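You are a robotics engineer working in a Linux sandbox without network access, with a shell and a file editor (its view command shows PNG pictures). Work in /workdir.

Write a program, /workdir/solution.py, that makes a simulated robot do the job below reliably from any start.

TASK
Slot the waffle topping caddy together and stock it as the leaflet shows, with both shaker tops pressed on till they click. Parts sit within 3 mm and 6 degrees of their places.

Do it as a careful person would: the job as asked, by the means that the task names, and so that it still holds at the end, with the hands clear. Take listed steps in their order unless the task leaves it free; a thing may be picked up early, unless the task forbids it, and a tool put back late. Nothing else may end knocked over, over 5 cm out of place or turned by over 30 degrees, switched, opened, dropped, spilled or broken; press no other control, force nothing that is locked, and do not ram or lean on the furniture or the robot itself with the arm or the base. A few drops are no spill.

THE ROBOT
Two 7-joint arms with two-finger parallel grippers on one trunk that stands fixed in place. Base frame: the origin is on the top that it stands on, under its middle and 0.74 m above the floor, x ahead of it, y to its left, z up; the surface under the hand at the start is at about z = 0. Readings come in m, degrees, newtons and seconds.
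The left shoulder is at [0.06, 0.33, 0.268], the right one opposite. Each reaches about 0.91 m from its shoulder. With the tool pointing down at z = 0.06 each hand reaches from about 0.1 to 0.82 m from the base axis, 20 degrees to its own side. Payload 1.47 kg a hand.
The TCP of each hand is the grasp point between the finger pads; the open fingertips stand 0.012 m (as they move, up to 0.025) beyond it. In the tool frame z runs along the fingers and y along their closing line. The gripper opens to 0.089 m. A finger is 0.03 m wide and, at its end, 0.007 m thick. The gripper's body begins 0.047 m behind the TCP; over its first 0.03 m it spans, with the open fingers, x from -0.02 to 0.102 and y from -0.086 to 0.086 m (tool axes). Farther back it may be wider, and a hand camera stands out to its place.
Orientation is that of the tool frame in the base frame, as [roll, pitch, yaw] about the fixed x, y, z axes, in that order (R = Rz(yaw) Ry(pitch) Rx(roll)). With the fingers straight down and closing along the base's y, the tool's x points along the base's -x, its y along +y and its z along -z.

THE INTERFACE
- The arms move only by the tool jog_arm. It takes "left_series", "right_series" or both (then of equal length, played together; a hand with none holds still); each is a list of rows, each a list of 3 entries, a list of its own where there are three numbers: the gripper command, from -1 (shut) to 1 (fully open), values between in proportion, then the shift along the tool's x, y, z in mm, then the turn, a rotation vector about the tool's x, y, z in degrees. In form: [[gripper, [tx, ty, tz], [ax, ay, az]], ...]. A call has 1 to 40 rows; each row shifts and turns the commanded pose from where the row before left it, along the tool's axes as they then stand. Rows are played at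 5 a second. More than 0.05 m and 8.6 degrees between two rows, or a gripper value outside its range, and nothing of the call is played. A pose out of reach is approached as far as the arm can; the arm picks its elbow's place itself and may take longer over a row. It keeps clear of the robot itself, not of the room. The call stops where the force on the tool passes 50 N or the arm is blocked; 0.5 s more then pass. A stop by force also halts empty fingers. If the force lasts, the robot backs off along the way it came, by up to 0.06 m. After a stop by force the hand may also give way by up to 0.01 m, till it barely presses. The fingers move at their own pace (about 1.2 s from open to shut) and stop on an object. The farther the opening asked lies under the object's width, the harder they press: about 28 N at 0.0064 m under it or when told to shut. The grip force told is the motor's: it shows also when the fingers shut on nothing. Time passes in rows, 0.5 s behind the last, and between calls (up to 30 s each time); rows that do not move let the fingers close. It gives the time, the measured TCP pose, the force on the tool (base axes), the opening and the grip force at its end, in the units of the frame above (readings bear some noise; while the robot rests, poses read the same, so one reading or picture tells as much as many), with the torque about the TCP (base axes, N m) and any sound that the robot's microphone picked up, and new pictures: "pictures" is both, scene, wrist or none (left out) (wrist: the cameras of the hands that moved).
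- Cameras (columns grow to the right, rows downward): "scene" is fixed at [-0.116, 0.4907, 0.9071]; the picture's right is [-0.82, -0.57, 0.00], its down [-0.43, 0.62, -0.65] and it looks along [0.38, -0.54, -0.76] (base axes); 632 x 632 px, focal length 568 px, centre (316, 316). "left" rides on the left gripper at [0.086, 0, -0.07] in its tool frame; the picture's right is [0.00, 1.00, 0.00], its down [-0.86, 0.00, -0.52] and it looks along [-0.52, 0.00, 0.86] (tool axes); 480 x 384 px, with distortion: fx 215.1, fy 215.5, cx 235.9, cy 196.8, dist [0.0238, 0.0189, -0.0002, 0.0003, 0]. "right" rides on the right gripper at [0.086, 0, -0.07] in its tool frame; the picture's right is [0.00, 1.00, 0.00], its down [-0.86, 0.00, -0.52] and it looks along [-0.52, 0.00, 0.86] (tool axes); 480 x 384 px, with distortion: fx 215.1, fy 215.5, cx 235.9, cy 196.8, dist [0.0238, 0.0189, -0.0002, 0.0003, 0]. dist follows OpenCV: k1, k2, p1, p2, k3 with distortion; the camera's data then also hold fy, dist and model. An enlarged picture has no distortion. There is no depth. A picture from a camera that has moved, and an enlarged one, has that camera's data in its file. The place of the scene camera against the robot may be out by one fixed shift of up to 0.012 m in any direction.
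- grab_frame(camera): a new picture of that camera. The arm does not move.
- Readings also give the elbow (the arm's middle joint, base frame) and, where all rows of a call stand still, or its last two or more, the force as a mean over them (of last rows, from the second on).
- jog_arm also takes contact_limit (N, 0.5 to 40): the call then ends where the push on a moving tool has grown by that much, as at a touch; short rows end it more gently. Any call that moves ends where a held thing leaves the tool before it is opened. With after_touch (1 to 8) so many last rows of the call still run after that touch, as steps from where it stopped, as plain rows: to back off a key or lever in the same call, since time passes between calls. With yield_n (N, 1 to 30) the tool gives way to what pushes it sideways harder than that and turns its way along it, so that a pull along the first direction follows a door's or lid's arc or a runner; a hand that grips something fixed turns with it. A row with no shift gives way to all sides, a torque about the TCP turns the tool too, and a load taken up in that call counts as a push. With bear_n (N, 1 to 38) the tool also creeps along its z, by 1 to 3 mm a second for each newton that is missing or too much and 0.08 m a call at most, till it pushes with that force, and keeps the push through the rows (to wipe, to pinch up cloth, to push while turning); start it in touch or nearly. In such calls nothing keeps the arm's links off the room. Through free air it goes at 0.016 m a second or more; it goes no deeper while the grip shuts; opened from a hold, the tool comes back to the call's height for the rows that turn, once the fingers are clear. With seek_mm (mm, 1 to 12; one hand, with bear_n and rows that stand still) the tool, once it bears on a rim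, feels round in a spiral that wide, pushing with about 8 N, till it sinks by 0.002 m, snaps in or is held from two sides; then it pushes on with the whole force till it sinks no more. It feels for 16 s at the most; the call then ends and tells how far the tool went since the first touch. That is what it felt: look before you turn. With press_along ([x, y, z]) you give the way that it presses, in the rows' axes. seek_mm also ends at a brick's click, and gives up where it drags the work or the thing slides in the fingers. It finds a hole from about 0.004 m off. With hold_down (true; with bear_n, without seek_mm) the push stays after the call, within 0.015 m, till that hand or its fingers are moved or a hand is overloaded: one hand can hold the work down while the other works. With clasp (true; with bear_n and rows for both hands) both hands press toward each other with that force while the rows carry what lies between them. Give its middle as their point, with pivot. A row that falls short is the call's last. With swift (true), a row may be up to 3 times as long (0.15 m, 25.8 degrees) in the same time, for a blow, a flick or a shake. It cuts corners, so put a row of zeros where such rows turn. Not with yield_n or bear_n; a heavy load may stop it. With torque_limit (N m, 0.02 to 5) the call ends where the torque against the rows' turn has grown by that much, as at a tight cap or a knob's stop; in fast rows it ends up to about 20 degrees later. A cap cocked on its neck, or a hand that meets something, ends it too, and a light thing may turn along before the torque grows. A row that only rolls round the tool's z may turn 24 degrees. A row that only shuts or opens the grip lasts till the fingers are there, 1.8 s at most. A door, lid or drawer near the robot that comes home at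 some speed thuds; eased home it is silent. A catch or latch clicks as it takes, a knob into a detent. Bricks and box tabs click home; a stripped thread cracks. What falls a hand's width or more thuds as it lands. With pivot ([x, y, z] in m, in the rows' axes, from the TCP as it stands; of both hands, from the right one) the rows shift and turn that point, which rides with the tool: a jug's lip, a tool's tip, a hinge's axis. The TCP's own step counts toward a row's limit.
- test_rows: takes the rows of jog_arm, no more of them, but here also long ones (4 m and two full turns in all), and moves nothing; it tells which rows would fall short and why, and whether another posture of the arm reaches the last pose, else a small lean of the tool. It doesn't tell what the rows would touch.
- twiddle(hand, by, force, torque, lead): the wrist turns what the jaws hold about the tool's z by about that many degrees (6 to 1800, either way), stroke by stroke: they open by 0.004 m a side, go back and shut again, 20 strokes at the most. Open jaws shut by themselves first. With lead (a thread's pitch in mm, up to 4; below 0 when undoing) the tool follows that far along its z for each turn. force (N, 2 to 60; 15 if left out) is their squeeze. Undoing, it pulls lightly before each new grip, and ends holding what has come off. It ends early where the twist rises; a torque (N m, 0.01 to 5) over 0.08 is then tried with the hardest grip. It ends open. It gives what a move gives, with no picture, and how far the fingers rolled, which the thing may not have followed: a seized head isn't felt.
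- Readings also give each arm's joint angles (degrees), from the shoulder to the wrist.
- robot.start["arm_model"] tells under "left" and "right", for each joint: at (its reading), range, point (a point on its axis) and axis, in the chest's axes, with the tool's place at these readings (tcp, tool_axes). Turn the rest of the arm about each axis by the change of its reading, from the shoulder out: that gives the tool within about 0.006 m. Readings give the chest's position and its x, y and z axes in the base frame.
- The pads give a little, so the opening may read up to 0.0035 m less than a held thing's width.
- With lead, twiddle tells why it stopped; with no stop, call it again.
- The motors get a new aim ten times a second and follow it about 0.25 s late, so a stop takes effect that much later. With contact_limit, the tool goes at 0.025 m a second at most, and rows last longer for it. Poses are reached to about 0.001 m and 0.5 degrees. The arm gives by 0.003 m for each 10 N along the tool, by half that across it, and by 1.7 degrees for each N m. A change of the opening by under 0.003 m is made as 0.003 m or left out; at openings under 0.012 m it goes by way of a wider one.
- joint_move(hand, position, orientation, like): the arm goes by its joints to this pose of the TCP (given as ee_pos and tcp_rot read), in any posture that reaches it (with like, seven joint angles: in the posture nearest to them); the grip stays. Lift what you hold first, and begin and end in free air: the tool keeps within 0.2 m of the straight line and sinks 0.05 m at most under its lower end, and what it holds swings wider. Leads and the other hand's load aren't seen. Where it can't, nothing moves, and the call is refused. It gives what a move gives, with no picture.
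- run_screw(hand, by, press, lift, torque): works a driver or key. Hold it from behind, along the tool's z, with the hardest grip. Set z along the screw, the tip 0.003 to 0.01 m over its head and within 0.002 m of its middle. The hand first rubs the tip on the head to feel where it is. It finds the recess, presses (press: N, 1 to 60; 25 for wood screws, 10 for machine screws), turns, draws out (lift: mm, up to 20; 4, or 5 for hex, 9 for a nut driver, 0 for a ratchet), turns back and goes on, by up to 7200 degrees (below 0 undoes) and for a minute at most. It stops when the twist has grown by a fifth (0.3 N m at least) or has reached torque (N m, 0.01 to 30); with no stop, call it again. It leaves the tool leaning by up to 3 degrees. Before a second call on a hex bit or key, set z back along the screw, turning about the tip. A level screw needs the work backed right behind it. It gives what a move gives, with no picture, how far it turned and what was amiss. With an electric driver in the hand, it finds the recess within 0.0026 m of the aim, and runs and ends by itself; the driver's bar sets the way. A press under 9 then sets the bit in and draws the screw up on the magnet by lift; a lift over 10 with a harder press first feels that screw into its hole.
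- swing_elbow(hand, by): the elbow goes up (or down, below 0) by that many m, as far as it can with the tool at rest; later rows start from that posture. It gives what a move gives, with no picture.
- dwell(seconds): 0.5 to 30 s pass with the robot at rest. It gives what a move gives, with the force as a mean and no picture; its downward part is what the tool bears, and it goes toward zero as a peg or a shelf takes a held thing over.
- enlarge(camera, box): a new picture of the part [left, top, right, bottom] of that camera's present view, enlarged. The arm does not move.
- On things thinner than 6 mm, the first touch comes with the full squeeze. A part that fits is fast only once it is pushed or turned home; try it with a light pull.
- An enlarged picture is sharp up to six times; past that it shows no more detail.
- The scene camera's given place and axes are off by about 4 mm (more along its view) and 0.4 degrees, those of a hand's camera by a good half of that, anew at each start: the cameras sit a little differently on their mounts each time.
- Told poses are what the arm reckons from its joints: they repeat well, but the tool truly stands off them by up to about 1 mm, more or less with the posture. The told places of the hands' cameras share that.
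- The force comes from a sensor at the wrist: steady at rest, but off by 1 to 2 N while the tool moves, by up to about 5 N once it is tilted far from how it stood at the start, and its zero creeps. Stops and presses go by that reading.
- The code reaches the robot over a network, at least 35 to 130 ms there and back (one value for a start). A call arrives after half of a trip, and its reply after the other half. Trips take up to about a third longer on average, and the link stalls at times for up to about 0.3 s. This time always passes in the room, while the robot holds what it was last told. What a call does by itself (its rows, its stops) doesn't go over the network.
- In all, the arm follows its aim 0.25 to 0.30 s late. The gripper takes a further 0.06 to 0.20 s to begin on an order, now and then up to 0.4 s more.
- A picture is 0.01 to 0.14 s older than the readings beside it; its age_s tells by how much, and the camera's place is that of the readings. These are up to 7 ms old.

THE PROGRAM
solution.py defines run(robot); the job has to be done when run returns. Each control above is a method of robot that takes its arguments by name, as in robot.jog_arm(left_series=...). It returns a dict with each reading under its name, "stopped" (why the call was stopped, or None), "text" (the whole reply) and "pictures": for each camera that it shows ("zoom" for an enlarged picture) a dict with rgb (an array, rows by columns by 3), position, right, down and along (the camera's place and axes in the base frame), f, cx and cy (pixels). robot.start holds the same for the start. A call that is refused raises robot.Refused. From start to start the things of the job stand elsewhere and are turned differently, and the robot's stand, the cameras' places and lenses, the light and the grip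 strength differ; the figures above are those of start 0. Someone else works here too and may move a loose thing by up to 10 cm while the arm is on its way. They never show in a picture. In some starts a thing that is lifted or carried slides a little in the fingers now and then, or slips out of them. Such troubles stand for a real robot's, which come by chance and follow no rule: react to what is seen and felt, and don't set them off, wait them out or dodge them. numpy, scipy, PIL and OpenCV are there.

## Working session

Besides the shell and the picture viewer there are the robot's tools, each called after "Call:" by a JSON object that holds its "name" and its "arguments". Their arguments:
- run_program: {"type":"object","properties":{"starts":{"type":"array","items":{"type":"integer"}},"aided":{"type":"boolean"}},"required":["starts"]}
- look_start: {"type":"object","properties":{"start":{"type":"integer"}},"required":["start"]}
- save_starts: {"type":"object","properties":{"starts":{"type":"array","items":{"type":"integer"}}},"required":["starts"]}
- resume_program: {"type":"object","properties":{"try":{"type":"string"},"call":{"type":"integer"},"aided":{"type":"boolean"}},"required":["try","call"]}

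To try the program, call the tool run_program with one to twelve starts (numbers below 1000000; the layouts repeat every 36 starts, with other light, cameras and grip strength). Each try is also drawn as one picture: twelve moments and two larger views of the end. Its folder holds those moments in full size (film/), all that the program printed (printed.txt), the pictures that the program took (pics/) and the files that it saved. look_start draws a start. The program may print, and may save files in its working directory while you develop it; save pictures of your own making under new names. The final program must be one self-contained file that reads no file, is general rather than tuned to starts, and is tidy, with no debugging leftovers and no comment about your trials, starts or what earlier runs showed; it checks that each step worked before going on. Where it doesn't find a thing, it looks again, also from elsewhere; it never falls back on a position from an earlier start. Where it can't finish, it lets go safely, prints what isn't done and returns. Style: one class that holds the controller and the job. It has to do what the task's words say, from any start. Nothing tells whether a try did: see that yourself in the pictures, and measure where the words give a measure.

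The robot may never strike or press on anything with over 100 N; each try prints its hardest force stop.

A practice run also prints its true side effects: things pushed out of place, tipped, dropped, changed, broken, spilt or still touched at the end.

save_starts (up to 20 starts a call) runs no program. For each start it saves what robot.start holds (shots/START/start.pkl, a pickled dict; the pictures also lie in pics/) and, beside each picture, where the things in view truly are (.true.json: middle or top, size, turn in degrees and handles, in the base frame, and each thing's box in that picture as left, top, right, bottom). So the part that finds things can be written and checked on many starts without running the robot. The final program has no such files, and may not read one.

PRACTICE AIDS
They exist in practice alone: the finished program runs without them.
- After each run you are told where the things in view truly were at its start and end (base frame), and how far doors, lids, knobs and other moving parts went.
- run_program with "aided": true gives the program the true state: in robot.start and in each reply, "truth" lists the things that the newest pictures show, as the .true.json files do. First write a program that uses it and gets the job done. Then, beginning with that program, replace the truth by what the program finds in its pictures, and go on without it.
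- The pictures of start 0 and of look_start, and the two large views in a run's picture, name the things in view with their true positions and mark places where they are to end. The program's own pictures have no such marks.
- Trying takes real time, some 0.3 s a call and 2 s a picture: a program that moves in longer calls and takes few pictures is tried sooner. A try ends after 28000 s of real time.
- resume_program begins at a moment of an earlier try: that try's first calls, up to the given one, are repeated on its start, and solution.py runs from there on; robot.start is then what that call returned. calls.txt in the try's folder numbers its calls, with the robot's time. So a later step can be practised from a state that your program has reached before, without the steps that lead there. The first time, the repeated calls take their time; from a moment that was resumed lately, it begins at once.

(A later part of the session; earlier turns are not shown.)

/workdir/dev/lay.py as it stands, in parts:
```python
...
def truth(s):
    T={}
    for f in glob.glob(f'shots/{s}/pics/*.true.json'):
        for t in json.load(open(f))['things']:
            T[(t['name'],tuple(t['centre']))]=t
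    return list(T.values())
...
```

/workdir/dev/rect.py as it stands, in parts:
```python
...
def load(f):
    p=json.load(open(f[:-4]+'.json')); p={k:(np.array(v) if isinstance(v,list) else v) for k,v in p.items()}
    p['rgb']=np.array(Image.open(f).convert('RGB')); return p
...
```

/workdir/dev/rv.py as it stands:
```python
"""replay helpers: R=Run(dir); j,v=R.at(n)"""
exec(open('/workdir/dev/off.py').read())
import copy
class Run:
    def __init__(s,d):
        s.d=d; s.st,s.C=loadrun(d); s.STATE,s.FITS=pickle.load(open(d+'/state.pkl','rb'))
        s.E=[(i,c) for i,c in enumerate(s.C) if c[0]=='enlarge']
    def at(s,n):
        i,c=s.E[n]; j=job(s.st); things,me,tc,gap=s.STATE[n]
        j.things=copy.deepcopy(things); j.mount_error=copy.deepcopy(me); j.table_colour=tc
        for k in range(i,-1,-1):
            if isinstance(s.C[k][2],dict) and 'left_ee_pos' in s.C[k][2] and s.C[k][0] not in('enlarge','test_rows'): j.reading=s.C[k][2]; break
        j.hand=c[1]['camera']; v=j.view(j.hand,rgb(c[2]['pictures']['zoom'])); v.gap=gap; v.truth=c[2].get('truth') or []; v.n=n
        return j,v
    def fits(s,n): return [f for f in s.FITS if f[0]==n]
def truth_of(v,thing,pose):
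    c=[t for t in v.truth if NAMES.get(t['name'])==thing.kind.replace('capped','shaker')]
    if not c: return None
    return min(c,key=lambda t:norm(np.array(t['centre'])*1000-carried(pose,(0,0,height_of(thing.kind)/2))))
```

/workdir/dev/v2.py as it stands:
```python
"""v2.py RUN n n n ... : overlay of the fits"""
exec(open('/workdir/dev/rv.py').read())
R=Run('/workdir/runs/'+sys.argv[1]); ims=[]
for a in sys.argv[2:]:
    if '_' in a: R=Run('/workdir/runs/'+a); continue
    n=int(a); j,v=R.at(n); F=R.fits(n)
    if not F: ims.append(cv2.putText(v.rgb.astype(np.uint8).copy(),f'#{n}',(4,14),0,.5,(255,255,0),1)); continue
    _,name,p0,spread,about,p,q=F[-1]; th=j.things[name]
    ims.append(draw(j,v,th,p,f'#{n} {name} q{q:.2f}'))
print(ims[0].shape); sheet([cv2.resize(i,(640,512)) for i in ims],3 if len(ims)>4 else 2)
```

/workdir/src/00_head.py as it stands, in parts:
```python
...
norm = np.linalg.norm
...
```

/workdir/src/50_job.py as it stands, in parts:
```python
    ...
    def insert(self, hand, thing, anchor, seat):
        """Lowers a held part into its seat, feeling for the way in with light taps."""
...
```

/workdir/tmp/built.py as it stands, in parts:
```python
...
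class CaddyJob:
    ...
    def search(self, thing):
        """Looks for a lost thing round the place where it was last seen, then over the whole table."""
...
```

Call:
{"name": "run_program", "arguments": {"starts": [36,38,39,40,41,42,43,44,45,46], "aided": true}}

```text
start 36: the program ran to its end; ended at 810 s after 543 calls; force stops 0; side effects: none; picture: runs/020_start36/film.png
truly, at the start (base frame, m): cross divider middle [0.408, 0.213, 0.028], turned -67.0 degrees; cross divider middle [0.459, 0.235, 0.028], turned -67.0 degrees; handle board middle [0.509, 0.256, 0.072], turned -67.0 degrees; toppings sign middle [0.221, 0.202, 0.022], turned 80.0 degrees; sugar shaker middle [0.411, -0.317, 0.043], turned -29.0 degrees; cinnamon shaker middle [0.344, -0.169, 0.043], turned 159.0 degrees; strawberry sauce bottle middle [0.142, -0.195, 0.065], turned 1.0 degrees; caramel sauce bottle middle [0.3, -0.275, 0.065], turned -114.0 degrees; sprinkles jar middle [0.201, -0.283, 0.044], turned -165.0 degrees; blueberry jar middle [0.161, -0.016, 0.044], turned -93.0 degrees; shaker top middle [0.409, 0.058, 0.009], turned -13.0 degrees; shaker top middle [0.432, -0.14, 0.009], turned 33.0 degrees; caddy base middle [0.289, 0.014, 0.024], turned -93.0 degrees; divider rest middle [0.459, 0.235, 0.011], turned -67.0 degrees; leaflet middle [0.6, -0.309, 0.133], turned -94.0 degrees
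truly, at the end (base frame, m): cross divider middle [0.293, 0.047, 0.031], turned -3.0 degrees; cross divider middle [0.289, -0.019, 0.031], turned -4.0 degrees; handle board middle [0.29, 0.013, 0.075], turned -93.0 degrees; toppings sign middle [0.29, 0.015, 0.15], turned 87.0 degrees; sugar shaker middle [0.263, 0.082, 0.051], turned 103.0 degrees; cinnamon shaker middle [0.255, -0.049, 0.051], turned -70.0 degrees; strawberry sauce bottle middle [0.325, 0.078, 0.073], turned -33.0 degrees; caramel sauce bottle middle [0.317, -0.052, 0.073], turned -146.0 degrees; sprinkles jar middle [0.258, 0.016, 0.052], turned 62.0 degrees; blueberry jar middle [0.323, 0.013, 0.052], turned -50.0 degrees; shaker top middle [0.255, -0.049, 0.092], turned 135.0 degrees; shaker top middle [0.263, 0.082, 0.092], turned 150.0 degrees

start 38: the program ran to its end; ended at 161 s after 96 calls; force stops 0; side effects: none; picture: runs/020_start38/film.png
truly, at the start (base frame, m): cross divider middle [0.258, 0.465, 0.028], turned -73.0 degrees; cross divider middle [0.311, 0.481, 0.028], turned -73.0 degrees; handle board middle [0.364, 0.497, 0.072], turned -73.0 degrees; toppings sign middle [0.508, 0.396, 0.022], turned -130.0 degrees; sugar shaker middle [0.086, -0.063, 0.043], turned 97.0 degrees; cinnamon shaker middle [0.484, 0.256, 0.043], turned 34.0 degrees; caramel sauce bottle middle [0.087, -0.22, 0.065], turned -145.0 degrees; sprinkles jar middle [0.322, -0.002, 0.044], turned -141.0 degrees; blueberry jar middle [0.384, -0.206, 0.044], turned -90.0 degrees; shaker top middle [0.385, 0.135, 0.009], turned -131.0 degrees; shaker top middle [0.336, -0.094, 0.009], turned 31.0 degrees; leaflet middle [0.578, -0.101, 0.133], turned -94.0 degrees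; caddy base middle [0.266, 0.203, 0.024], turned -94.0 degrees; divider rest middle [0.311, 0.481, 0.011], turned -73.0 degrees
truly, at the end (base frame, m): cross divider middle [0.258, 0.465, 0.028], turned -73.0 degrees; cross divider middle [0.311, 0.481, 0.028], turned -73.0 degrees; handle board middle [0.364, 0.497, 0.072], turned -73.0 degrees; toppings sign middle [0.508, 0.396, 0.022], turned -130.0 degrees; sugar shaker middle [0.086, -0.063, 0.043], turned 97.0 degrees; cinnamon shaker middle [0.484, 0.256, 0.043], turned 34.0 degrees; caramel sauce bottle middle [0.087, -0.22, 0.065], turned -145.0 degrees; sprinkles jar middle [0.322, -0.002, 0.044], turned -141.0 degrees; blueberry jar middle [0.384, -0.206, 0.044], turned -90.0 degrees; shaker top middle [0.385, 0.135, 0.009], turned -131.0 degrees
Stopped, as the base isn't where it was. Not done: first divider, second divider, board, blueberry jar, strawberry bottle, caramel bottle, sprinkles jar, sugar shaker, cinnamon shaker, first shaker top, second shaker top, sign.

start 39: the program ran to its end; ended at 795 s after 513 calls; force stops 0; side effects: none; picture: runs/020_start39/film.png
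truly, at the start (base frame, m): cross divider middle [0.215, 0.431, 0.028], turned -108.0 degrees; handle board middle [0.32, 0.397, 0.072], turned -108.0 degrees; toppings sign middle [0.148, 0.12, 0.022], turned -90.0 degrees; sugar shaker middle [0.421, 0.076, 0.043], turned 172.0 degrees; cinnamon shaker middle [0.201, -0.152, 0.043], turned 118.0 degrees; strawberry sauce bottle middle [0.392, -0.106, 0.065], turned -84.0 degrees; caramel sauce bottle middle [0.434, -0.353, 0.065], turned -47.0 degrees; sprinkles jar middle [0.428, -0.193, 0.044], turned 29.0 degrees; blueberry jar middle [0.411, 0.182, 0.044], turned 155.0 degrees; shaker top middle [0.056, -0.09, 0.009], turned 167.0 degrees; shaker top middle [0.322, -0.244, 0.009], turned -91.0 degrees; divider rest middle [0.267, 0.414, 0.011], turned -108.0 degrees; scrap tray middle [0.398, 0.663, 0.015], turned -92.0 degrees; caddy base middle [0.273, 0.101, 0.024], turned -92.0 degrees; leaflet middle [0.599, -0.188, 0.133], turned -92.0 degrees; portion wheel middle [0.292, 0.821, 0.026], turned -92.0 degrees
truly, at the end (base frame, m): cross divider middle [0.275, 0.133, 0.031], turned 178.0 degrees; cross divider middle [0.273, 0.068, 0.031], turned 179.0 degrees; handle board middle [0.274, 0.1, 0.075], turned 89.0 degrees; toppings sign middle [0.274, 0.099, 0.15], turned -92.0 degrees; sugar shaker middle [0.244, 0.168, 0.051], turned -25.0 degrees; cinnamon shaker middle [0.242, 0.037, 0.051], turned -109.0 degrees; strawberry sauce bottle middle [0.305, 0.165, 0.073], turned -26.0 degrees; caramel sauce bottle middle [0.304, 0.035, 0.073], turned 11.0 degrees; sprinkles jar middle [0.242, 0.101, 0.052], turned 163.0 degrees; blueberry jar middle [0.305, 0.099, 0.052], turned -176.0 degrees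; shaker top middle [0.242, 0.037, 0.092], turned 106.0 degrees; shaker top middle [0.244, 0.168, 0.092], turned 43.0 degrees

start 40: the program ran to its end; ended at 179 s after 101 calls; force stops 0; side effects: none; picture: runs/020_start40/film.png
truly, at the start (base frame, m): cross divider middle [0.34, 0.315, 0.028], turned -74.0 degrees; cross divider middle [0.393, 0.33, 0.028], turned -74.0 degrees; handle board middle [0.446, 0.346, 0.072], turned -74.0 degrees; toppings sign middle [0.192, 0.214, 0.022], turned -112.0 degrees; sugar shaker middle [0.379, -0.165, 0.043], turned 22.0 degrees; cinnamon shaker middle [0.182, -0.182, 0.043], turned 112.0 degrees; strawberry sauce bottle middle [0.377, -0.248, 0.065], turned 157.0 degrees; caramel sauce bottle middle [0.368, -0.35, 0.065], turned 50.0 degrees; sprinkles jar middle [0.28, -0.268, 0.044], turned -106.0 degrees; blueberry jar middle [0.496, 0.072, 0.044], turned -18.0 degrees; shaker top middle [0.261, -0.168, 0.009], turned 105.0 degrees; shaker top middle [0.103, -0.157, 0.009], turned -91.0 degrees; divider rest middle [0.393, 0.33, 0.011], turned -74.0 degrees; caddy base middle [0.301, 0.024, 0.024], turned -91.0 degrees; scrap tray middle [0.425, 0.586, 0.015], turned -91.0 degrees; leaflet middle [0.628, -0.264, 0.133], turned -91.0 degrees
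truly, at the end (base frame, m): cross divider middle [0.34, 0.315, 0.028], turned -74.0 degrees; cross divider middle [0.393, 0.33, 0.028], turned -74.0 degrees; handle board middle [0.446, 0.346, 0.072], turned -74.0 degrees; toppings sign middle [0.192, 0.214, 0.022], turned -112.0 degrees; sugar shaker middle [0.379, -0.165, 0.043], turned 22.0 degrees; cinnamon shaker middle [0.182, -0.182, 0.043], turned 112.0 degrees; strawberry sauce bottle middle [0.377, -0.248, 0.065], turned 157.0 degrees; caramel sauce bottle middle [0.368, -0.35, 0.065], turned 50.0 degrees; sprinkles jar middle [0.28, -0.268, 0.044], turned -106.0 degrees; blueberry jar middle [0.496, 0.072, 0.044], turned -18.0 degrees; shaker top middle [0.261, -0.168, 0.009], turned 105.0 degrees; shaker top middle [0.103, -0.157, 0.009], turned -91.0 degrees
Stopped, as the base isn't where it was. Not done: first divider, second divider, board, blueberry jar, strawberry bottle, caramel bottle, sprinkles jar, sugar shaker, cinnamon shaker, first shaker top, second shaker top, sign.

start 41: the program ran to its end; ended at 147 s after 91 calls; force stops 0; side effects: none; picture: runs/020_start41/film.png
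truly, at the start (base frame, m): cross divider middle [0.434, 0.118, 0.028], turned -46.0 degrees; cross divider middle [0.473, 0.156, 0.028], turned -46.0 degrees; handle board middle [0.512, 0.195, 0.072], turned -46.0 degrees; cinnamon shaker middle [0.19, -0.487, 0.043], turned -89.0 degrees; strawberry sauce bottle middle [0.498, -0.467, 0.065], turned 25.0 degrees; caramel sauce bottle middle [0.448, -0.065, 0.065], turned 5.0 degrees; sprinkles jar middle [0.269, -0.404, 0.044], turned 77.0 degrees; blueberry jar middle [0.498, -0.227, 0.044], turned -84.0 degrees; shaker top middle [0.41, -0.248, 0.009], turned -46.0 degrees; shaker top middle [0.322, -0.3, 0.009], turned 91.0 degrees; divider rest middle [0.473, 0.156, 0.011], turned -46.0 degrees; caddy base middle [0.31, -0.103, 0.024], turned -85.0 degrees; leaflet middle [0.668, -0.351, 0.133], turned -85.0 degrees
truly, at the end (base frame, m): cross divider middle [0.434, 0.118, 0.028], turned -46.0 degrees; cross divider middle [0.473, 0.156, 0.028], turned -46.0 degrees; handle board middle [0.512, 0.195, 0.072], turned -46.0 degrees; toppings sign middle [0.112, -0.071, 0.022], turned -46.0 degrees; cinnamon shaker middle [0.19, -0.487, 0.043], turned -89.0 degrees; strawberry sauce bottle middle [0.498, -0.467, 0.065], turned 25.0 degrees; caramel sauce bottle middle [0.448, -0.065, 0.065], turned 5.0 degrees; sprinkles jar middle [0.269, -0.404, 0.044], turned 77.0 degrees; blueberry jar middle [0.498, -0.227, 0.044], turned -84.0 degrees; shaker top middle [0.41, -0.248, 0.009], turned -46.0 degrees; shaker top middle [0.322, -0.3, 0.009], turned 91.0 degrees
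Stopped, as not found: base. Not done: first divider, second divider, board, blueberry jar, strawberry bottle, caramel bottle, sprinkles jar, sugar shaker, cinnamon shaker, first shaker top, second shaker top, sign.

start 42: the program ran to its end; ended at 765 s after 547 calls; force stops 0; side effects: none; picture: runs/020_start42/film.png
truly, at the start (base frame, m): cross divider middle [0.167, -0.053, 0.028], turned -98.0 degrees; cross divider middle [0.222, -0.06, 0.028], turned -98.0 degrees; handle board middle [0.276, -0.068, 0.072], turned -98.0 degrees; toppings sign middle [0.576, -0.231, 0.022], turned 96.0 degrees; sugar shaker middle [0.532, -0.738, 0.043], turned -173.0 degrees; cinnamon shaker middle [0.386, -0.506, 0.043], turned 7.0 degrees; strawberry sauce bottle middle [0.464, -0.283, 0.065], turned 64.0 degrees; caramel sauce bottle middle [0.4, -0.711, 0.065], turned -5.0 degrees; sprinkles jar middle [0.485, -0.566, 0.044], turned 161.0 degrees; shaker top middle [0.145, -0.254, 0.009], turned 33.0 degrees; shaker top middle [0.192, -0.325, 0.009], turned -2.0 degrees; leaflet middle [0.675, -0.592, 0.133], turned -85.0 degrees; divider rest middle [0.222, -0.06, 0.011], turned -98.0 degrees; caddy base middle [0.318, -0.342, 0.024], turned -85.0 degrees; scrap tray middle [0.377, 0.23, 0.015], turned -85.0 degrees
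truly, at the end (base frame, m): cross divider middle [0.315, -0.31, 0.031], turned -175.0 degrees; cross divider middle [0.321, -0.375, 0.031], turned -175.0 degrees; handle board middle [0.318, -0.343, 0.075], turned 95.0 degrees; toppings sign middle [0.576, -0.231, 0.022], turned 96.0 degrees; sugar shaker middle [0.281, -0.28, 0.051], turned 179.0 degrees; cinnamon shaker middle [0.291, -0.41, 0.051], turned -111.0 degrees; strawberry sauce bottle middle [0.344, -0.275, 0.073], turned 64.0 degrees; caramel sauce bottle middle [0.356, -0.405, 0.073], turned 61.0 degrees; sprinkles jar middle [0.286, -0.346, 0.052], turned 34.0 degrees; blueberry jar middle [0.35, -0.339, 0.052], turned -163.0 degrees; shaker top middle [0.281, -0.28, 0.092], turned 142.0 degrees; shaker top middle [0.192, -0.325, 0.009], turned -2.0 degrees
Stopped, as the second shaker top could not be fitted. Not done: second shaker top, sign.

start 43: the program ran to its end; ended at 732 s after 475 calls; force stops 0; side effects: none; picture: runs/020_start43/film.png
truly, at the start (base frame, m): cross divider middle [0.166, 0.064, 0.028], turned -73.0 degrees; cross divider middle [0.219, 0.08, 0.028], turned -73.0 degrees; handle board middle [0.271, 0.096, 0.072], turned -73.0 degrees; toppings sign middle [0.155, -0.224, 0.022], turned 6.0 degrees; sugar shaker middle [0.457, -0.22, 0.043], turned 51.0 degrees; cinnamon shaker middle [0.42, -0.304, 0.043], turned -89.0 degrees; strawberry sauce bottle middle [0.409, -0.104, 0.065], turned -180.0 degrees; caramel sauce bottle middle [0.341, -0.425, 0.065], turned -81.0 degrees; sprinkles jar middle [0.334, -0.593, 0.044], turned 31.0 degrees; blueberry jar middle [0.224, -0.356, 0.044], turned 10.0 degrees; shaker top middle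 [0.076, -0.456, 0.009], turned 98.0 degrees; shaker top middle [0.145, -0.425, 0.009], turned 97.0 degrees; caddy base middle [0.291, -0.145, 0.024], turned -88.0 degrees; divider rest middle [0.219, 0.08, 0.011], turned -73.0 degrees; leaflet middle [0.62, -0.354, 0.133], turned -84.0 degrees
truly, at the end (base frame, m): cross divider middle [0.289, -0.112, 0.031], turned -178.0 degrees; cross divider middle [0.292, -0.178, 0.031], turned -177.0 degrees; handle board middle [0.291, -0.145, 0.075], turned -87.0 degrees; toppings sign middle [0.155, -0.224, 0.022], turned 6.0 degrees; sugar shaker middle [0.257, -0.081, 0.051], turned 174.0 degrees; cinnamon shaker middle [0.263, -0.211, 0.051], turned 154.0 degrees; strawberry sauce bottle middle [0.319, -0.079, 0.073], turned -176.0 degrees; caramel sauce bottle middle [0.324, -0.208, 0.073], turned -76.0 degrees; sprinkles jar middle [0.26, -0.146, 0.052], turned -98.0 degrees; blueberry jar middle [0.323, -0.142, 0.052], turned -1.0 degrees; shaker top middle [0.257, -0.081, 0.092], turned -18.0 degrees; shaker top middle [0.263, -0.211, 0.092], turned -60.0 degrees
Stopped, as the sign could not be fitted. Not done: sign.

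start 44: the program ran to its end; ended at 146 s after 92 calls; force stops 0; side effects: none; picture: runs/020_start44/film.png
truly, at the start (base frame, m): cross divider middle [0.226, 0.277, 0.028], turned -95.0 degrees; cross divider middle [0.281, 0.273, 0.028], turned -95.0 degrees; handle board middle [0.336, 0.268, 0.072], turned -95.0 degrees; toppings sign middle [0.606, 0.089, 0.022], turned -123.0 degrees; sugar shaker middle [0.126, -0.135, 0.043], turned 160.0 degrees; cinnamon shaker middle [0.163, -0.005, 0.043], turned 166.0 degrees; strawberry sauce bottle middle [0.361, -0.266, 0.065], turned 98.0 degrees; caramel sauce bottle middle [0.111, -0.217, 0.065], turned -74.0 degrees; sprinkles jar middle [0.485, -0.201, 0.044], turned -109.0 degrees; blueberry jar middle [0.29, -0.198, 0.044], turned -129.0 degrees; shaker top middle [0.431, 0.135, 0.009], turned -80.0 degrees; shaker top middle [0.456, 0.013, 0.009], turned 90.0 degrees; leaflet middle [0.646, -0.212, 0.133], turned -85.0 degrees; caddy base middle [0.305, -0.018, 0.024], turned -84.0 degrees; divider rest middle [0.281, 0.273, 0.011], turned -95.0 degrees
truly, at the end (base frame, m): cross divider middle [0.226, 0.277, 0.028], turned -95.0 degrees; cross divider middle [0.281, 0.273, 0.028], turned -95.0 degrees; handle board middle [0.336, 0.268, 0.072], turned -95.0 degrees; toppings sign middle [0.606, 0.089, 0.022], turned -123.0 degrees; strawberry sauce bottle middle [0.361, -0.266, 0.065], turned 98.0 degrees; caramel sauce bottle middle [0.111, -0.217, 0.065], turned -74.0 degrees; sprinkles jar middle [0.485, -0.201, 0.044], turned -109.0 degrees; blueberry jar middle [0.29, -0.198, 0.044], turned -129.0 degrees; shaker top middle [0.431, 0.135, 0.009], turned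 -80.0 degrees; shaker top middle [0.456, 0.013, 0.009], turned 90.0 degrees
Stopped, as not found: sign. Not done: first divider, second divider, board, blueberry jar, strawberry bottle, caramel bottle, sprinkles jar, sugar shaker, cinnamon shaker, first shaker top, second shaker top, sign.

start 45: the program ran to its end; ended at 178 s after 94 calls; force stops 0; side effects: none; picture: runs/020_start45/film.png
truly, at the start (base frame, m): cross divider middle [0.288, 0.217, 0.028], turned -58.0 degrees; cross divider middle [0.335, 0.246, 0.028], turned -58.0 degrees; handle board middle [0.382, 0.275, 0.072], turned -58.0 degrees; toppings sign middle [0.17, 0.204, 0.022], turned -132.0 degrees; sugar shaker middle [0.353, -0.226, 0.043], turned -26.0 degrees; cinnamon shaker middle [0.369, 0.086, 0.043], turned -175.0 degrees; strawberry sauce bottle middle [0.349, -0.457, 0.065], turned 73.0 degrees; caramel sauce bottle middle [0.444, -0.211, 0.065], turned 39.0 degrees; sprinkles jar middle [0.474, 0.01, 0.044], turned -29.0 degrees; blueberry jar middle [0.26, -0.154, 0.044], turned 106.0 degrees; shaker top middle [0.391, -0.042, 0.009], turned -17.0 degrees; shaker top middle [0.087, -0.213, 0.009], turned 30.0 degrees; leaflet middle [0.61, -0.255, 0.133], turned -85.0 degrees; divider rest middle [0.335, 0.246, 0.011], turned -58.0 degrees; caddy base middle [0.26, 0.015, 0.024], turned -86.0 degrees
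truly, at the end (base frame, m): cross divider middle [0.288, 0.217, 0.028], turned -58.0 degrees; cross divider middle [0.335, 0.246, 0.028], turned -58.0 degrees; handle board middle [0.382, 0.275, 0.072], turned -58.0 degrees; toppings sign middle [0.17, 0.204, 0.022], turned -132.0 degrees; sugar shaker middle [0.353, -0.226, 0.043], turned -26.0 degrees; cinnamon shaker middle [0.369, 0.086, 0.043], turned -175.0 degrees; strawberry sauce bottle middle [0.349, -0.457, 0.065], turned 73.0 degrees; caramel sauce bottle middle [0.444, -0.211, 0.065], turned 39.0 degrees; sprinkles jar middle [0.474, 0.01, 0.044], turned -29.0 degrees; blueberry jar middle [0.26, -0.154, 0.044], turned 106.0 degrees; shaker top middle [0.391, -0.042, 0.009], turned -17.0 degrees; shaker top middle [0.087, -0.213, 0.009], turned 30.0 degrees
Stopped, as not found: base. Not done: first divider, second divider, board, blueberry jar, strawberry bottle, caramel bottle, sprinkles jar, sugar shaker, cinnamon shaker, first shaker top, second shaker top, sign.

start 46: the program ran to its end; ended at 152 s after 93 calls; force stops 0; side effects: none; picture: runs/020_start46/film.png
truly, at the start (base frame, m): cross divider middle [0.293, 0.21, 0.028], turned -72.0 degrees; cross divider middle [0.345, 0.227, 0.028], turned -72.0 degrees; handle board middle [0.397, 0.244, 0.072], turned -72.0 degrees; toppings sign middle [0.138, 0.002, 0.022], turned -51.0 degrees; sugar shaker middle [0.19, -0.432, 0.043], turned -180.0 degrees; cinnamon shaker middle [0.491, -0.263, 0.043], turned -78.0 degrees; strawberry sauce bottle middle [0.398, -0.295, 0.065], turned -47.0 degrees; caramel sauce bottle middle [0.453, -0.189, 0.065], turned -152.0 degrees; sprinkles jar middle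 [0.286, -0.245, 0.044], turned 85.0 degrees; blueberry jar middle [0.432, 0.036, 0.044], turned 132.0 degrees; shaker top middle [0.46, -0.093, 0.009], turned 126.0 degrees; shaker top middle [0.206, -0.323, 0.009], turned 154.0 degrees; divider rest middle [0.345, 0.227, 0.011], turned -72.0 degrees; leaflet middle [0.64, -0.259, 0.133], turned -84.0 degrees; caddy base middle [0.281, -0.012, 0.024], turned -84.0 degrees
truly, at the end (base frame, m): cross divider middle [0.293, 0.21, 0.028], turned -72.0 degrees; cross divider middle [0.345, 0.227, 0.028], turned -72.0 degrees; handle board middle [0.397, 0.244, 0.072], turned -72.0 degrees; toppings sign middle [0.138, 0.002, 0.022], turned -51.0 degrees; sugar shaker middle [0.19, -0.432, 0.043], turned -180.0 degrees; cinnamon shaker middle [0.491, -0.263, 0.043], turned -78.0 degrees; strawberry sauce bottle middle [0.398, -0.295, 0.065], turned -47.0 degrees; caramel sauce bottle middle [0.453, -0.189, 0.065], turned -152.0 degrees; sprinkles jar middle [0.286, -0.245, 0.044], turned 85.0 degrees; blueberry jar middle [0.432, 0.036, 0.044], turned 132.0 degrees; shaker top middle [0.46, -0.093, 0.009], turned 126.0 degrees; shaker top middle [0.206, -0.323, 0.009], turned 154.0 degrees
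Stopped, as not found: sign. Not done: first divider, second divider, board, blueberry jar, strawberry bottle, caramel bottle, sprinkles jar, sugar shaker, cinnamon shaker, first shaker top, second shaker top, sign.
```

```bash
cd /workdir && python dev/sm.py 020; for s in 38 40 41 45; do echo $s; grep "see base" runs/020_start$s/log.txt | cut -c1-100 | head -4; done; for s in 44 46; do echo $s; grep "see sign" runs/020_start$s/log.txt | cut -c1-100 | head -3; done
```

```text
== 020_start36 done 14 taps 4 802 s ['1701']
   486 TROUBLE the sprinkles jar has moved
   488 SEARCH sprinkles jar
   680 TROUBLE the sugar shaker isn't in its place
   cros -0.6,1.3 z8 | cros 0.5,0.7 z8 | hand 1.0,0.1 z8 | topp -1.0,-0.1 z128 | suga -1.5,0.8 z8 | cinn -0.3,-0.4 z8 | stra -0.7,0.3 z8 | cara -0.5,-0.9 z8 | spri -0.3,-0.8 z8 | blue -0.7,1.7 z8 | shak -0.3,-0.4 z83 | shak -1.5,0.8 z83
== 020_start38 done 0 taps 0 152 s ['314']
   PRINT Stopped, as the base isn't where it was. Not done: first divider, second divider, board, blueberry jar, strawberry bottle, c
== 020_start39 done 14 taps 3 787 s ['1723']
   cros 0.5,0.4 z8 | cros 0.5,-0.4 z8 | hand 1.0,0.0 z8 | topp 2.0,0.0 z128 | suga -1.5,0.1 z8 | cinn -0.5,0.4 z8 | stra 0.5,-1.4 z8 | cara 0.5,-0.2 z8 | spri 0.6,-0.7 z8 | blue 1.5,-0.3 z8 | shak -0.5,0.4 z83 | shak -1.5,0.1 z83
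== 020_start40 done 0 taps 0 173 s ['339']
   PRINT Stopped, as the base isn't where it was. Not done: first divider, second divider, board, blueberry jar, strawberry bottle, c
== 020_start41 done 0 taps 0 142 s ['279']
   PRINT Stopped, as not found: base. Not done: first divider, second divider, board, blueberry jar, strawberry bottle, caramel bottl
== 020_start42 done 11 taps 3 758 s ['1718']
   123 CAL left False [0.0, 0.0, 0.0] [0.0, 0.0, 0.0]
   417 TROUBLE the caramel bottle isn't in its place
   508 TROUBLE the sugar shaker has moved
   510 SEARCH sugar shaker
   620 TROUBLE the cinnamon shaker isn't in its place
   731 TROUBLE no arm could bring the second shaker top to its place in one go
   PRINT Stopped, as the second shaker top could not be fitted. Not done: second shaker top, sign.
== 020_start43 done 13 taps 1 726 s ['1543']
   424 TROUBLE the caramel bottle isn't in its place
   718 TROUBLE no arm could bring the sign to its place in one go
   PRINT Stopped, as the sign could not be fitted. Not done: sign.
== 020_start44 done 0 taps 0 142 s ['282']
   PRINT Stopped, as not found: sign. Not done: first divider, second divider, board, blueberry jar, strawberry bottle, caramel bottl
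== 020_start45 done 0 taps 0 174 s ['333']
   PRINT Stopped, as not found: base. Not done: first divider, second divider, board, blueberry jar, strawberry bottle, caramel bottl
== 020_start46 done 0 taps 0 147 s ['311']
   PRINT Stopped, as not found: sign. Not done: first divider, second divider, board, blueberry jar, strawberry bottle, caramel bottl
38
46  #12 l see base q0.81 d [-2.3, -1.3, 0.0] [0.0, 0.0, 1.6] err [-0.6, 1.1, -0.0] -0.4
103  #25 l see base q0.81 d [-2.2, -0.1, 0.0] [0.0, 0.0, -0.1] err [0.2, 1.9, 0.0] -0.5
152  #36 r see base q0.48 d [-2.7, 1.9, 0.0] [0.0, 0.0, 0.1] err [-1.0, -3.3, 0.0] -0.3
40
46  #12 r see base q0.85 d [-0.3, -3.1, 0.0] [0.0, 0.0, 0.3] err [-0.9, -2.0, -0.0] -0.7
126  #26 r see base q0.86 d [-1.0, 3.0, 0.0] [0.0, 0.0, 0.0] err [-0.7, -1.4, 0.0] -0.6
173  #37 l see base q0.38 d [1.7, 1.8, 0.0] [0.0, 0.0, -0.2] err [-1.4, -2.1, -0.0] -0.6
41
44  #12 r see base q0.49 d [1.7, 1.9, 0.0] [0.0, 0.0, -0.7] err [-0.1, 3.3, -0.0] 0.3
46  #13 r see base q0.20 d [-8.8, -2.8, 0.0] [0.0, 0.0, -0.8] err [-33.4, 91.0, -0.1] 0.2
47  #14 r see base q0.15 d [0.2, 0.0, 0.0] [0.0, 0.0, -0.6] err [78.4, -67.0, -0.8] 0.4
138  #39 r see base q0.46 d [1.9, 0.8, 0.0] [0.0, 0.0, -0.5] err [-1.1, 2.8, -0.0] 0.5
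45
51  #12 r see base q0.48 d [0.7, 0.8, 0.0] [0.0, 0.0, -1.8] err [1.8, 2.3, 0.0] 0.2
53  #13 r see base q0.10 d [3.8, 1.6, 0.0] [0.0, 0.0, 0.4] err [-72.7, 78.9, -0.1] 2.4
63  #14 l see base q0.24 d [0.9, -0.4, 0.0] [0.0, 0.0, -1.6] err [-80.7, -66.1, 0.4] 0.4
165  #39 r see base q0.48 d [0.7, 1.0, 0.0] [0.0, 0.0, -1.8] err [2.0, 2.4, 0.0] 0.2
44
86  #21 r see sign q0.40 d [-2.7, 0.3, 0.0] [0.0, 0.0, 1.3] err [1.9, 0.2, 0.9] 0.3
87  #22 r see sign q0.11 d [-4.0, 3.5, 0.0] [0.0, 0.0, 4.8] err [46.2, -10.7, 21.4] -0.2
88  #23 r see sign q0.04 d [11.8, 0.0, 0.0] [0.0, 0.0, -0.4] err [-48.5, 32.0, -18.5] 14.6
46
86  #21 r see sign q0.37 d [0.2, 1.5, 0.0] [0.0, 0.0, 0.4] err [-0.9, 1.6, 0.0] -0.6
87  #22 r see sign q0.10 d [-6.6, 4.4, 0.0] [0.0, 0.0, -5.9] err [37.2, -38.7, -0.1] 1.1
89  #23 r see sign q0.12 d [-3.4, -0.4, 0.0] [0.0, 0.0, -2.8] err [-23.1, 40.1, -0.2] 0.2/workdir/dev/sm.py:20: SyntaxWarning: invalid escape sequence '\w'
  if re.search('TROUBLE|SEARCH|Stopped|Error|thud|CAL \w+ False',l) and not l.startswith('PRINT trouble'):
```

```bash
cd /workdir && sed -i "s/re.search('TROUBLE/re.search(r'TROUBLE/" dev/sm.py && python dev/v2.py 020_start38 36 020_start40 37 020_start41 12 020_start45 12 020_start44 21 020_start46 21
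```

```text
(384, 480, 3)
```

View /workdir/tmp/a.png

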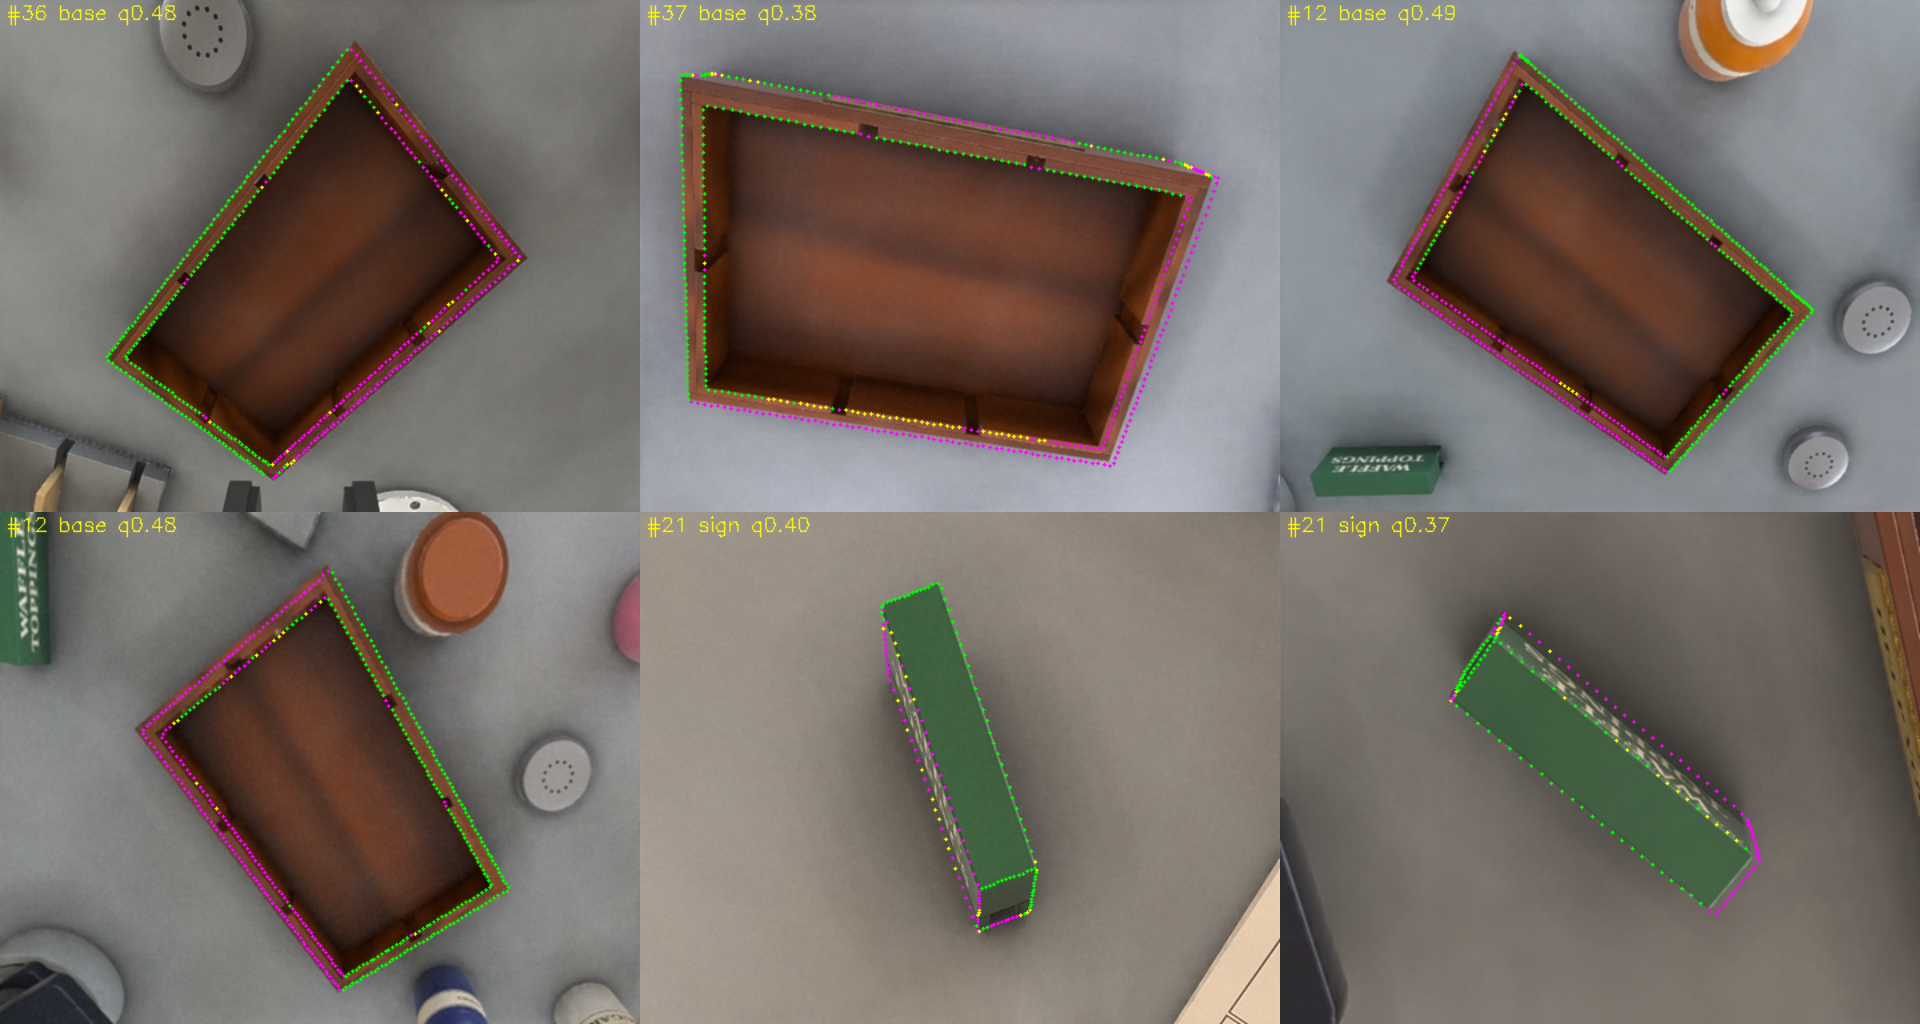

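```bash
cd /workdir && tail -22 runs/020_start42/log.txt | cut -c1-140 | head -9; echo; tail -25 runs/020_start43/log.txt | cut -c1-140 | head -6; for s in 36 42 43; do grep -B12 "TROUBLE.*isn't in" runs/020_start$s/log.txt | grep -E "held|see [a-z]* (shaker|bottle)|snap" | cut -c1-130; echo; done; python - <<'EOF'
exec(open('/workdir/dev/rv.py').read())
for s in (42,43):
    R=Run(f'/workdir/runs/020_start{s}'); T=[c for c in R.C[-60:] if c[0]=='test_rows']
    print(s,len(T),[c[0] for c in R.C[-12:]])
    for c in T[:4]: print('  ',list(c[1]),len(list(c[1].values())[0]),c[2]['text'][:260] if isinstance(c[2],dict) else c[2])
EOF
```

```text
738 CHOOSE second shaker top None [194.0, -325.0]
740 CHOOSE second shaker top None [194.0, -325.0]
PRINT trouble: no arm could bring the second shaker top to its place in one go
740 TROUBLE RuntimeError: no arm could bring the second shaker top to its place in one go
742 CHOOSE second shaker top None [194.0, -325.0]
745 CHOOSE second shaker top None [194.0, -325.0]
PRINT trouble: no arm could bring the second shaker top to its place in one go
745 TROUBLE RuntimeError: no arm could bring the second shaker top to its place in one go
747 CHOOSE second shaker top None [194.0, -325.0]

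720 CHOOSE sign None [156.0, -228.0]
PRINT trouble: no arm could bring the sign to its place in one go
720 TROUBLE RuntimeError: no arm could bring the sign to its place in one go
722 CHOOSE sign None [156.0, -228.0]
722 CHOOSE sign None [156.0, -228.0]
PRINT trouble: no arm could bring the sign to its place in one go
663  #126 r see first shaker top q1.00 d [-0.8, -1.1, 0.0] [0.0, 0.0, 0.0] err [-0.9, -0.8, 1.5]
676   move {'bear_n': 33} ['heard: snap'] [-3.8, -7.2, 32.6] 125.1 
680  #128 r see sugar shaker q1.00 d [-1.4, -2.2, 0.0] [0.0, 0.0, 0.0] err [-0.1, -0.1, -0.0]

397  #79 r held caramel bottle q0.55 d [-1.9, -0.3, -6.6] [-0.0, 0.1, 0.0] err [-2.2, -0.5, 2.1]
417  #82 r see caramel bottle q0.53 d [2.3, -0.1, 0.0] [0.0, 0.0, 0.0] err [0.4, -0.4, 0.0]
587  #109 r see cinnamon shaker q0.59 d [-1.5, 1.3, 0.0] [0.0, 0.0, 0.0] err [-1.1, -0.1, -0.0]
589  #110 r see cinnamon shaker q0.56 d [-0.1, -0.3, 0.0] [0.0, 0.0, 0.0] err [-0.9, 0.1, -0.0]
594  #111 r held cinnamon shaker q0.48 d [-2.3, -0.2, -1.2] [-0.0, 0.1, -0.0] err [-1.8, 0.3, 1.4]
601  #112 r held cinnamon shaker q0.59 d [-1.4, -0.1, -4.8] [-0.0, -0.1, -0.0] err [-1.5, 0.2, 1.8]
620  #115 r see cinnamon shaker q0.55 d [-1.3, 1.5, 0.0] [0.0, 0.0, -0.0] err [0.2, 0.4, -0.0]

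393  #81 r see caramel bottle q0.43 d [2.5, 3.0, 0.0] [0.0, 0.0, 0.0] err [0.2, -0.8, 0.0]
395  #82 r see caramel bottle q0.43 d [-0.0, -0.0, 0.0] [0.0, 0.0, 0.0] err [0.1, -0.8, 0.0]
401  #83 r held caramel bottle q0.51 d [-4.3, 0.1, -2.4] [-0.0, 0.7, 0.0] err [-2.6, -0.9, 2.4]
406  #84 r held caramel bottle q0.55 d [-4.3, 0.0, -2.4] [-0.0, 0.5, 0.0] err [-3.3, -0.4, 2.6]
424  #87 r see caramel bottle q0.47 d [-1.8, 0.3, 0.0] [0.0, 0.0, 0.0] err [-0.8, -0.5, 0.0]

42 43 ['joint_move', 'jog_arm', 'test_rows', 'test_rows', 'test_rows', 'test_rows', 'test_rows', 'test_rows', 'test_rows', 'test_rows', 'jog_arm', 'joint_move']
   ['left_series'] 16 left hand would fall short: row 5, 6, 7, 8, 9 (row 5: the arm would meet the other arm; short by 0.048 m and 0.0 degrees; another posture of the arm reaches the last pose)
   ['left_series'] 15 left hand would fall short: row 5, 6, 7, 8, 9 (row 5: the arm would meet the other arm; short by 0.048 m and 0.0 degrees; another posture of the arm reaches the last pose)
   ['left_series'] 17 left hand would fall short: row 5, 6, 7, 8, 9 (row 5: the arm would meet the other arm; short by 0.048 m and 0.0 degrees; another posture of the arm reaches the last pose)
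   ['left_series'] 14 left hand would fall short: row 5, 6, 7, 8, 9 (row 5: the arm would meet the other arm; short by 0.048 m and 0.0 degrees; another posture of the arm reaches the last pose)
43 2 ['enlarge', 'enlarge', 'jog_arm', 'jog_arm', 'jog_arm', 'jog_arm', 'jog_arm', 'jog_arm', 'jog_arm', 'jog_arm', 'jog_arm', 'joint_move']
   ['right_series'] 18 every row is in reach
   ['right_series'] 6 every row is in reach
```

```bash
cd /workdir && for s in 36 39; do grep -A40 "CHOOSE sign" runs/020_start$s/log.txt | grep -v "^END\|WALL" | cut -c1-110; done; grep -A22 "CHOOSE first shaker top" runs/020_start39/log.txt | cut -c1-120; cat dev/lay.py
```

```text
778 CHOOSE sign ('right', np.float64(4.0), 180, 'lean', 0) [219.0, 204.0]
778  #144 r see sign q0.67 d [2.5, 2.0, 0.0] [0.0, 0.0, 0.6] err [-1.2, -0.1, 0.0] 0.7
781  #145 r see sign q0.68 d [0.0, 0.1, 0.0] [0.0, 0.0, -0.0] err [-1.3, 0.0, 0.0] 0.7
789  #146 r held sign q0.67 d [-0.1, 0.3, 0.5] [0.0, 0.7, 0.1] err [-1.0, -0.3, -0.8] 0.3
789  #147 r see base q0.74 d [-0.2, 0.7, 0.0] [0.0, 0.0, 0.0] err [-0.1, 0.0, 0.0] 0.2
789  #148 r see board q0.73 d [0.0, -0.1, 0.0] [-0.1, 0.0, 0.2] err [0.9, -0.0, -0.0] 0.3
795   lower 8.5 3 free foot 138.1
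799   lower 14.1 5 STOP after 9.3 foot 128.8
802  #149 r see base q0.72 d [0.2, 0.0, 0.0] [0.0, 0.0, 0.0] err [-0.3, 0.1, -0.0] 0.2
802  #150 r see sign q0.68 d [0.8, 0.1, 0.0] [0.0, 0.0, 0.7] err [-0.5, 0.1, -0.0] 0.9
802 DONE sign
760 CHOOSE sign ('left', np.float64(8.0), 0, 'lean', 0) [145.0, 121.0]
760  #140 l see sign q0.69 d [1.3, 2.3, 0.0] [0.0, 0.0, -0.1] err [0.1, 0.8, 0.0] -0.2
761  #141 l see sign q0.69 d [0.4, 0.0, 0.0] [0.0, 0.0, 0.1] err [0.5, 0.8, 0.0] -0.2
770  #142 l held sign q0.77 d [-0.2, 0.1, -0.4] [0.0, -0.3, 0.2] err [0.1, 0.3, 0.8] -0.0
770  #143 l see base q0.65 d [0.5, 0.3, 0.0] [0.0, 0.0, -0.0] err [0.7, 1.1, 0.0] -0.4
770  #144 l see board q0.90 d [0.0, 0.2, 0.0] [-0.1, -0.0, 0.2] err [-0.3, 0.8, -0.0] -0.2
780   lower 8.5 3 free foot 138.5
784   lower 14.5 5 STOP after 10.7 foot 127.2
787  #145 l see base q0.70 d [-0.6, 0.2, 0.0] [0.0, 0.0, 0.0] err [0.2, 0.9, -0.0] -0.3
787  #146 l see sign q0.73 d [1.8, 0.8, 0.0] [0.0, 0.0, -0.2] err [-0.0, 0.1, -0.0] 0.5
787 DONE sign
603 CHOOSE first shaker top ('right', np.float64(7.9), 15, 'lean', 0) [319.0, -247.0]
603  #113 r see first shaker top q1.00 d [2.5, 2.9, 0.0] [0.0, 0.0, 0.0] err [-0.3, -0.3, 0.5]
605  #114 r see first shaker top q1.00 d [-0.0, -0.1, 0.0] [0.0, 0.0, 0.0] err [-0.3, -0.3, 0.5]
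618  #115 r held first shaker top q1.00 d [-0.2, -0.3, -1.5] [-0.0, -0.1, 0.0] err [-1.4, -0.1, 1.4]
618  #116 r see base q0.65 d [-0.8, -0.3, 0.0] [0.0, 0.0, -0.0] err [0.7, -0.4, -0.0] -0.7
618  #117 r see sugar shaker q0.76 d [-0.5, 0.2, 0.0] [0.0, 0.0, 0.0] err [-0.4, -0.2, 0.0]
629   lower 8.5 3 free foot 90.3
630   lower 11.3 5 STOP after -0.3 foot 90.3
634  #118 r held first shaker top q1.00 d [-0.3, 0.3, -0.5] [0.0, 0.1, -0.0] err [-1.0, -0.1, 1.0] TILT 1
634  #119 r see base q0.66 d [0.2, -0.2, 0.0] [0.0, 0.0, -0.0] err [0.8, -0.7, -0.0] -0.7
634  #120 r see sugar shaker q0.81 d [-0.5, 0.2, 0.0] [0.0, 0.0, 0.0] err [-0.4, -0.3, 0.0]
645   lower 8.5 3 free foot 90.3
646   lower 11.3 5 STOP after -0.0 foot 90.0
649  #121 r held first shaker top q1.00 d [0.2, -0.1, 0.3] [-0.0, 0.0, -0.0] err [-1.2, -0.0, 1.8]
649  #122 r see base q0.66 d [-0.1, 0.0, 0.0] [0.0, 0.0, 0.0] err [0.8, -0.6, 0.0] -0.7
649  #123 r see sugar shaker q0.81 d [-0.5, 0.2, 0.0] [0.0, 0.0, -0.0] err [-0.4, -0.3, -0.0]
658   lower 8.5 3 free foot 90.5
659   lower 11.5 5 STOP after -0.1 foot 90.0
662  #124 r held first shaker top q1.00 d [-0.4, 0.3, 0.0] [0.0, 0.3, -0.0] err [-1.6, 0.4, 1.3]
662  #125 r see base q0.67 d [0.2, 0.0, 0.0] [0.0, 0.0, -0.0] err [0.7, -0.7, 0.0] -0.7
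662  #126 r see sugar shaker q0.79 d [-0.5, 0.1, 0.0] [0.0, 0.0, -0.0] err [-0.4, -0.3, -0.0]
669   lower 8.5 3 free foot 90.2
672   lower 11.2 5 STOP after 6.7 foot 83.2
import pickle, numpy as np, cv2, json, glob
from PIL import Image
def truth(s):
    T={}
    for f in glob.glob(f'shots/{s}/pics/*.true.json'):
        for t in json.load(open(f))['things']:
            T[(t['name'],tuple(t['centre']))]=t
    return list(T.values())
if __name__=='__main__':
  ims=[]
  col={'sugar':(255,255,255),'cinna':(160,80,30),'straw':(255,0,0),'caram':(255,160,0),'sprin':(255,120,200),'blueb':(50,50,255),'shake':(180,180,180),'toppi':(0,200,0)}
  for s in range(36):
    d=pickle.load(open(f'shots/{s}/start.pkl','rb'))
    im=np.full((230,390,3),40,np.uint8)
    P=lambda x,y:(int(195-y*220),int(195-x*220))
    T=truth(s)
    for t in T:
        c=t['centre'];a=np.radians(t['yaw']);sx,sy=t['size'][:2]
        k=col.get(t['name'][:5],(220,200,120))
        if abs(sx-sy)<.002 and sx<.06: cv2.circle(im,P(*c[:2]),5,k,-1)
        else:
            R=np.array([[np.cos(a),-np.sin(a)],[np.sin(a),np.cos(a)]])
            cv2.polylines(im,[np.array([P(*(R@[i*sx/2,j*sy/2]+c[:2])) for i,j in[(1,1),(1,-1),(-1,-1),(-1,1)]])],True,k,1)
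    for y in(.33,-.33): cv2.circle(im,P(.06,y),14,(255,255,255),1)
    cv2.circle(im,P(0,0),10,(100,100,255),1)
    for h in('left','right'): cv2.drawMarker(im,P(*d[h+'_ee_pos'][:2]),(0,255,255),cv2.MARKER_CROSS,8)
    cv2.putText(im,f'{s} n={len(T)}',(5,20),0,.6,(255,255,0),1)
    im[0]=255;im[:,0]=255
    ims.append(im)
    g=lambda n:[ (t['centre'],t['yaw']) for t in T if t['name']==n]
    print(s,'base',g('caddy base'),'rest',g('divider rest'),'leaf',g('leaflet'),'sign',g('toppings sign'),d['left_ee_pos'][2],d['right_ee_pos'][2])
  Image.fromarray(np.vstack([np.hstack(ims[i*4:i*4+4]) for i in range(9)])).save('tmp/lay.png')
```

```bash
cd /workdir && cat > dev/mkl.py <<'EOF'
# merge truths of all sources into dev/layouts.pkl
import sys,glob,pickle,re; sys.path.insert(0,'/workdir/dev')
import numpy as np
from lay import truth
L={}
def add(s,T):
    D=L.setdefault(s%36,[])
    for t in T:
        if t['foot_top_z'][0]<.0065 and not any(u['name']==t['name'] and (np.linalg.norm(np.subtract(u['centre'],t['centre']))<.02 or t['name'] not in('shaker top','cross divider')) for u in D) and sum(u['name']==t['name'] for u in D)<2: D.append(t)
for s in range(36): add(s,truth(s))
for f in glob.glob('shots/*/pics/*.true.json'):
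    import json; add(int(f.split('/')[1]),json.load(open(f))['things'])
for d in glob.glob('runs/*/rec.pkl'):
    st,C=pickle.load(open(d,'rb')); s=int(re.search(r'start(\d+)',d)[1])
    for c in C[:30]:
        if isinstance(c[2],dict) and c[2].get('truth') and c[2].get('time_s',0)<45: add(s,c[2]['truth'])
need=['cross divider']*2+['shaker top']*2+['handle board','toppings sign','sugar shaker','cinnamon shaker','strawberry sauce bottle','caramel sauce bottle','sprinkles jar','blueberry jar','caddy base','leaflet']
for s in range(36):
    m=[n for n in set(need) if sum(u['name']==n for u in L[s])<need.count(n)]
    if m: print(s,m,end='; ')
pickle.dump(L,open('dev/layouts.pkl','wb'))
EOF
python dev/mkl.py
```

```text
24 ['sprinkles jar']; 29 ['cinnamon shaker']; 
```

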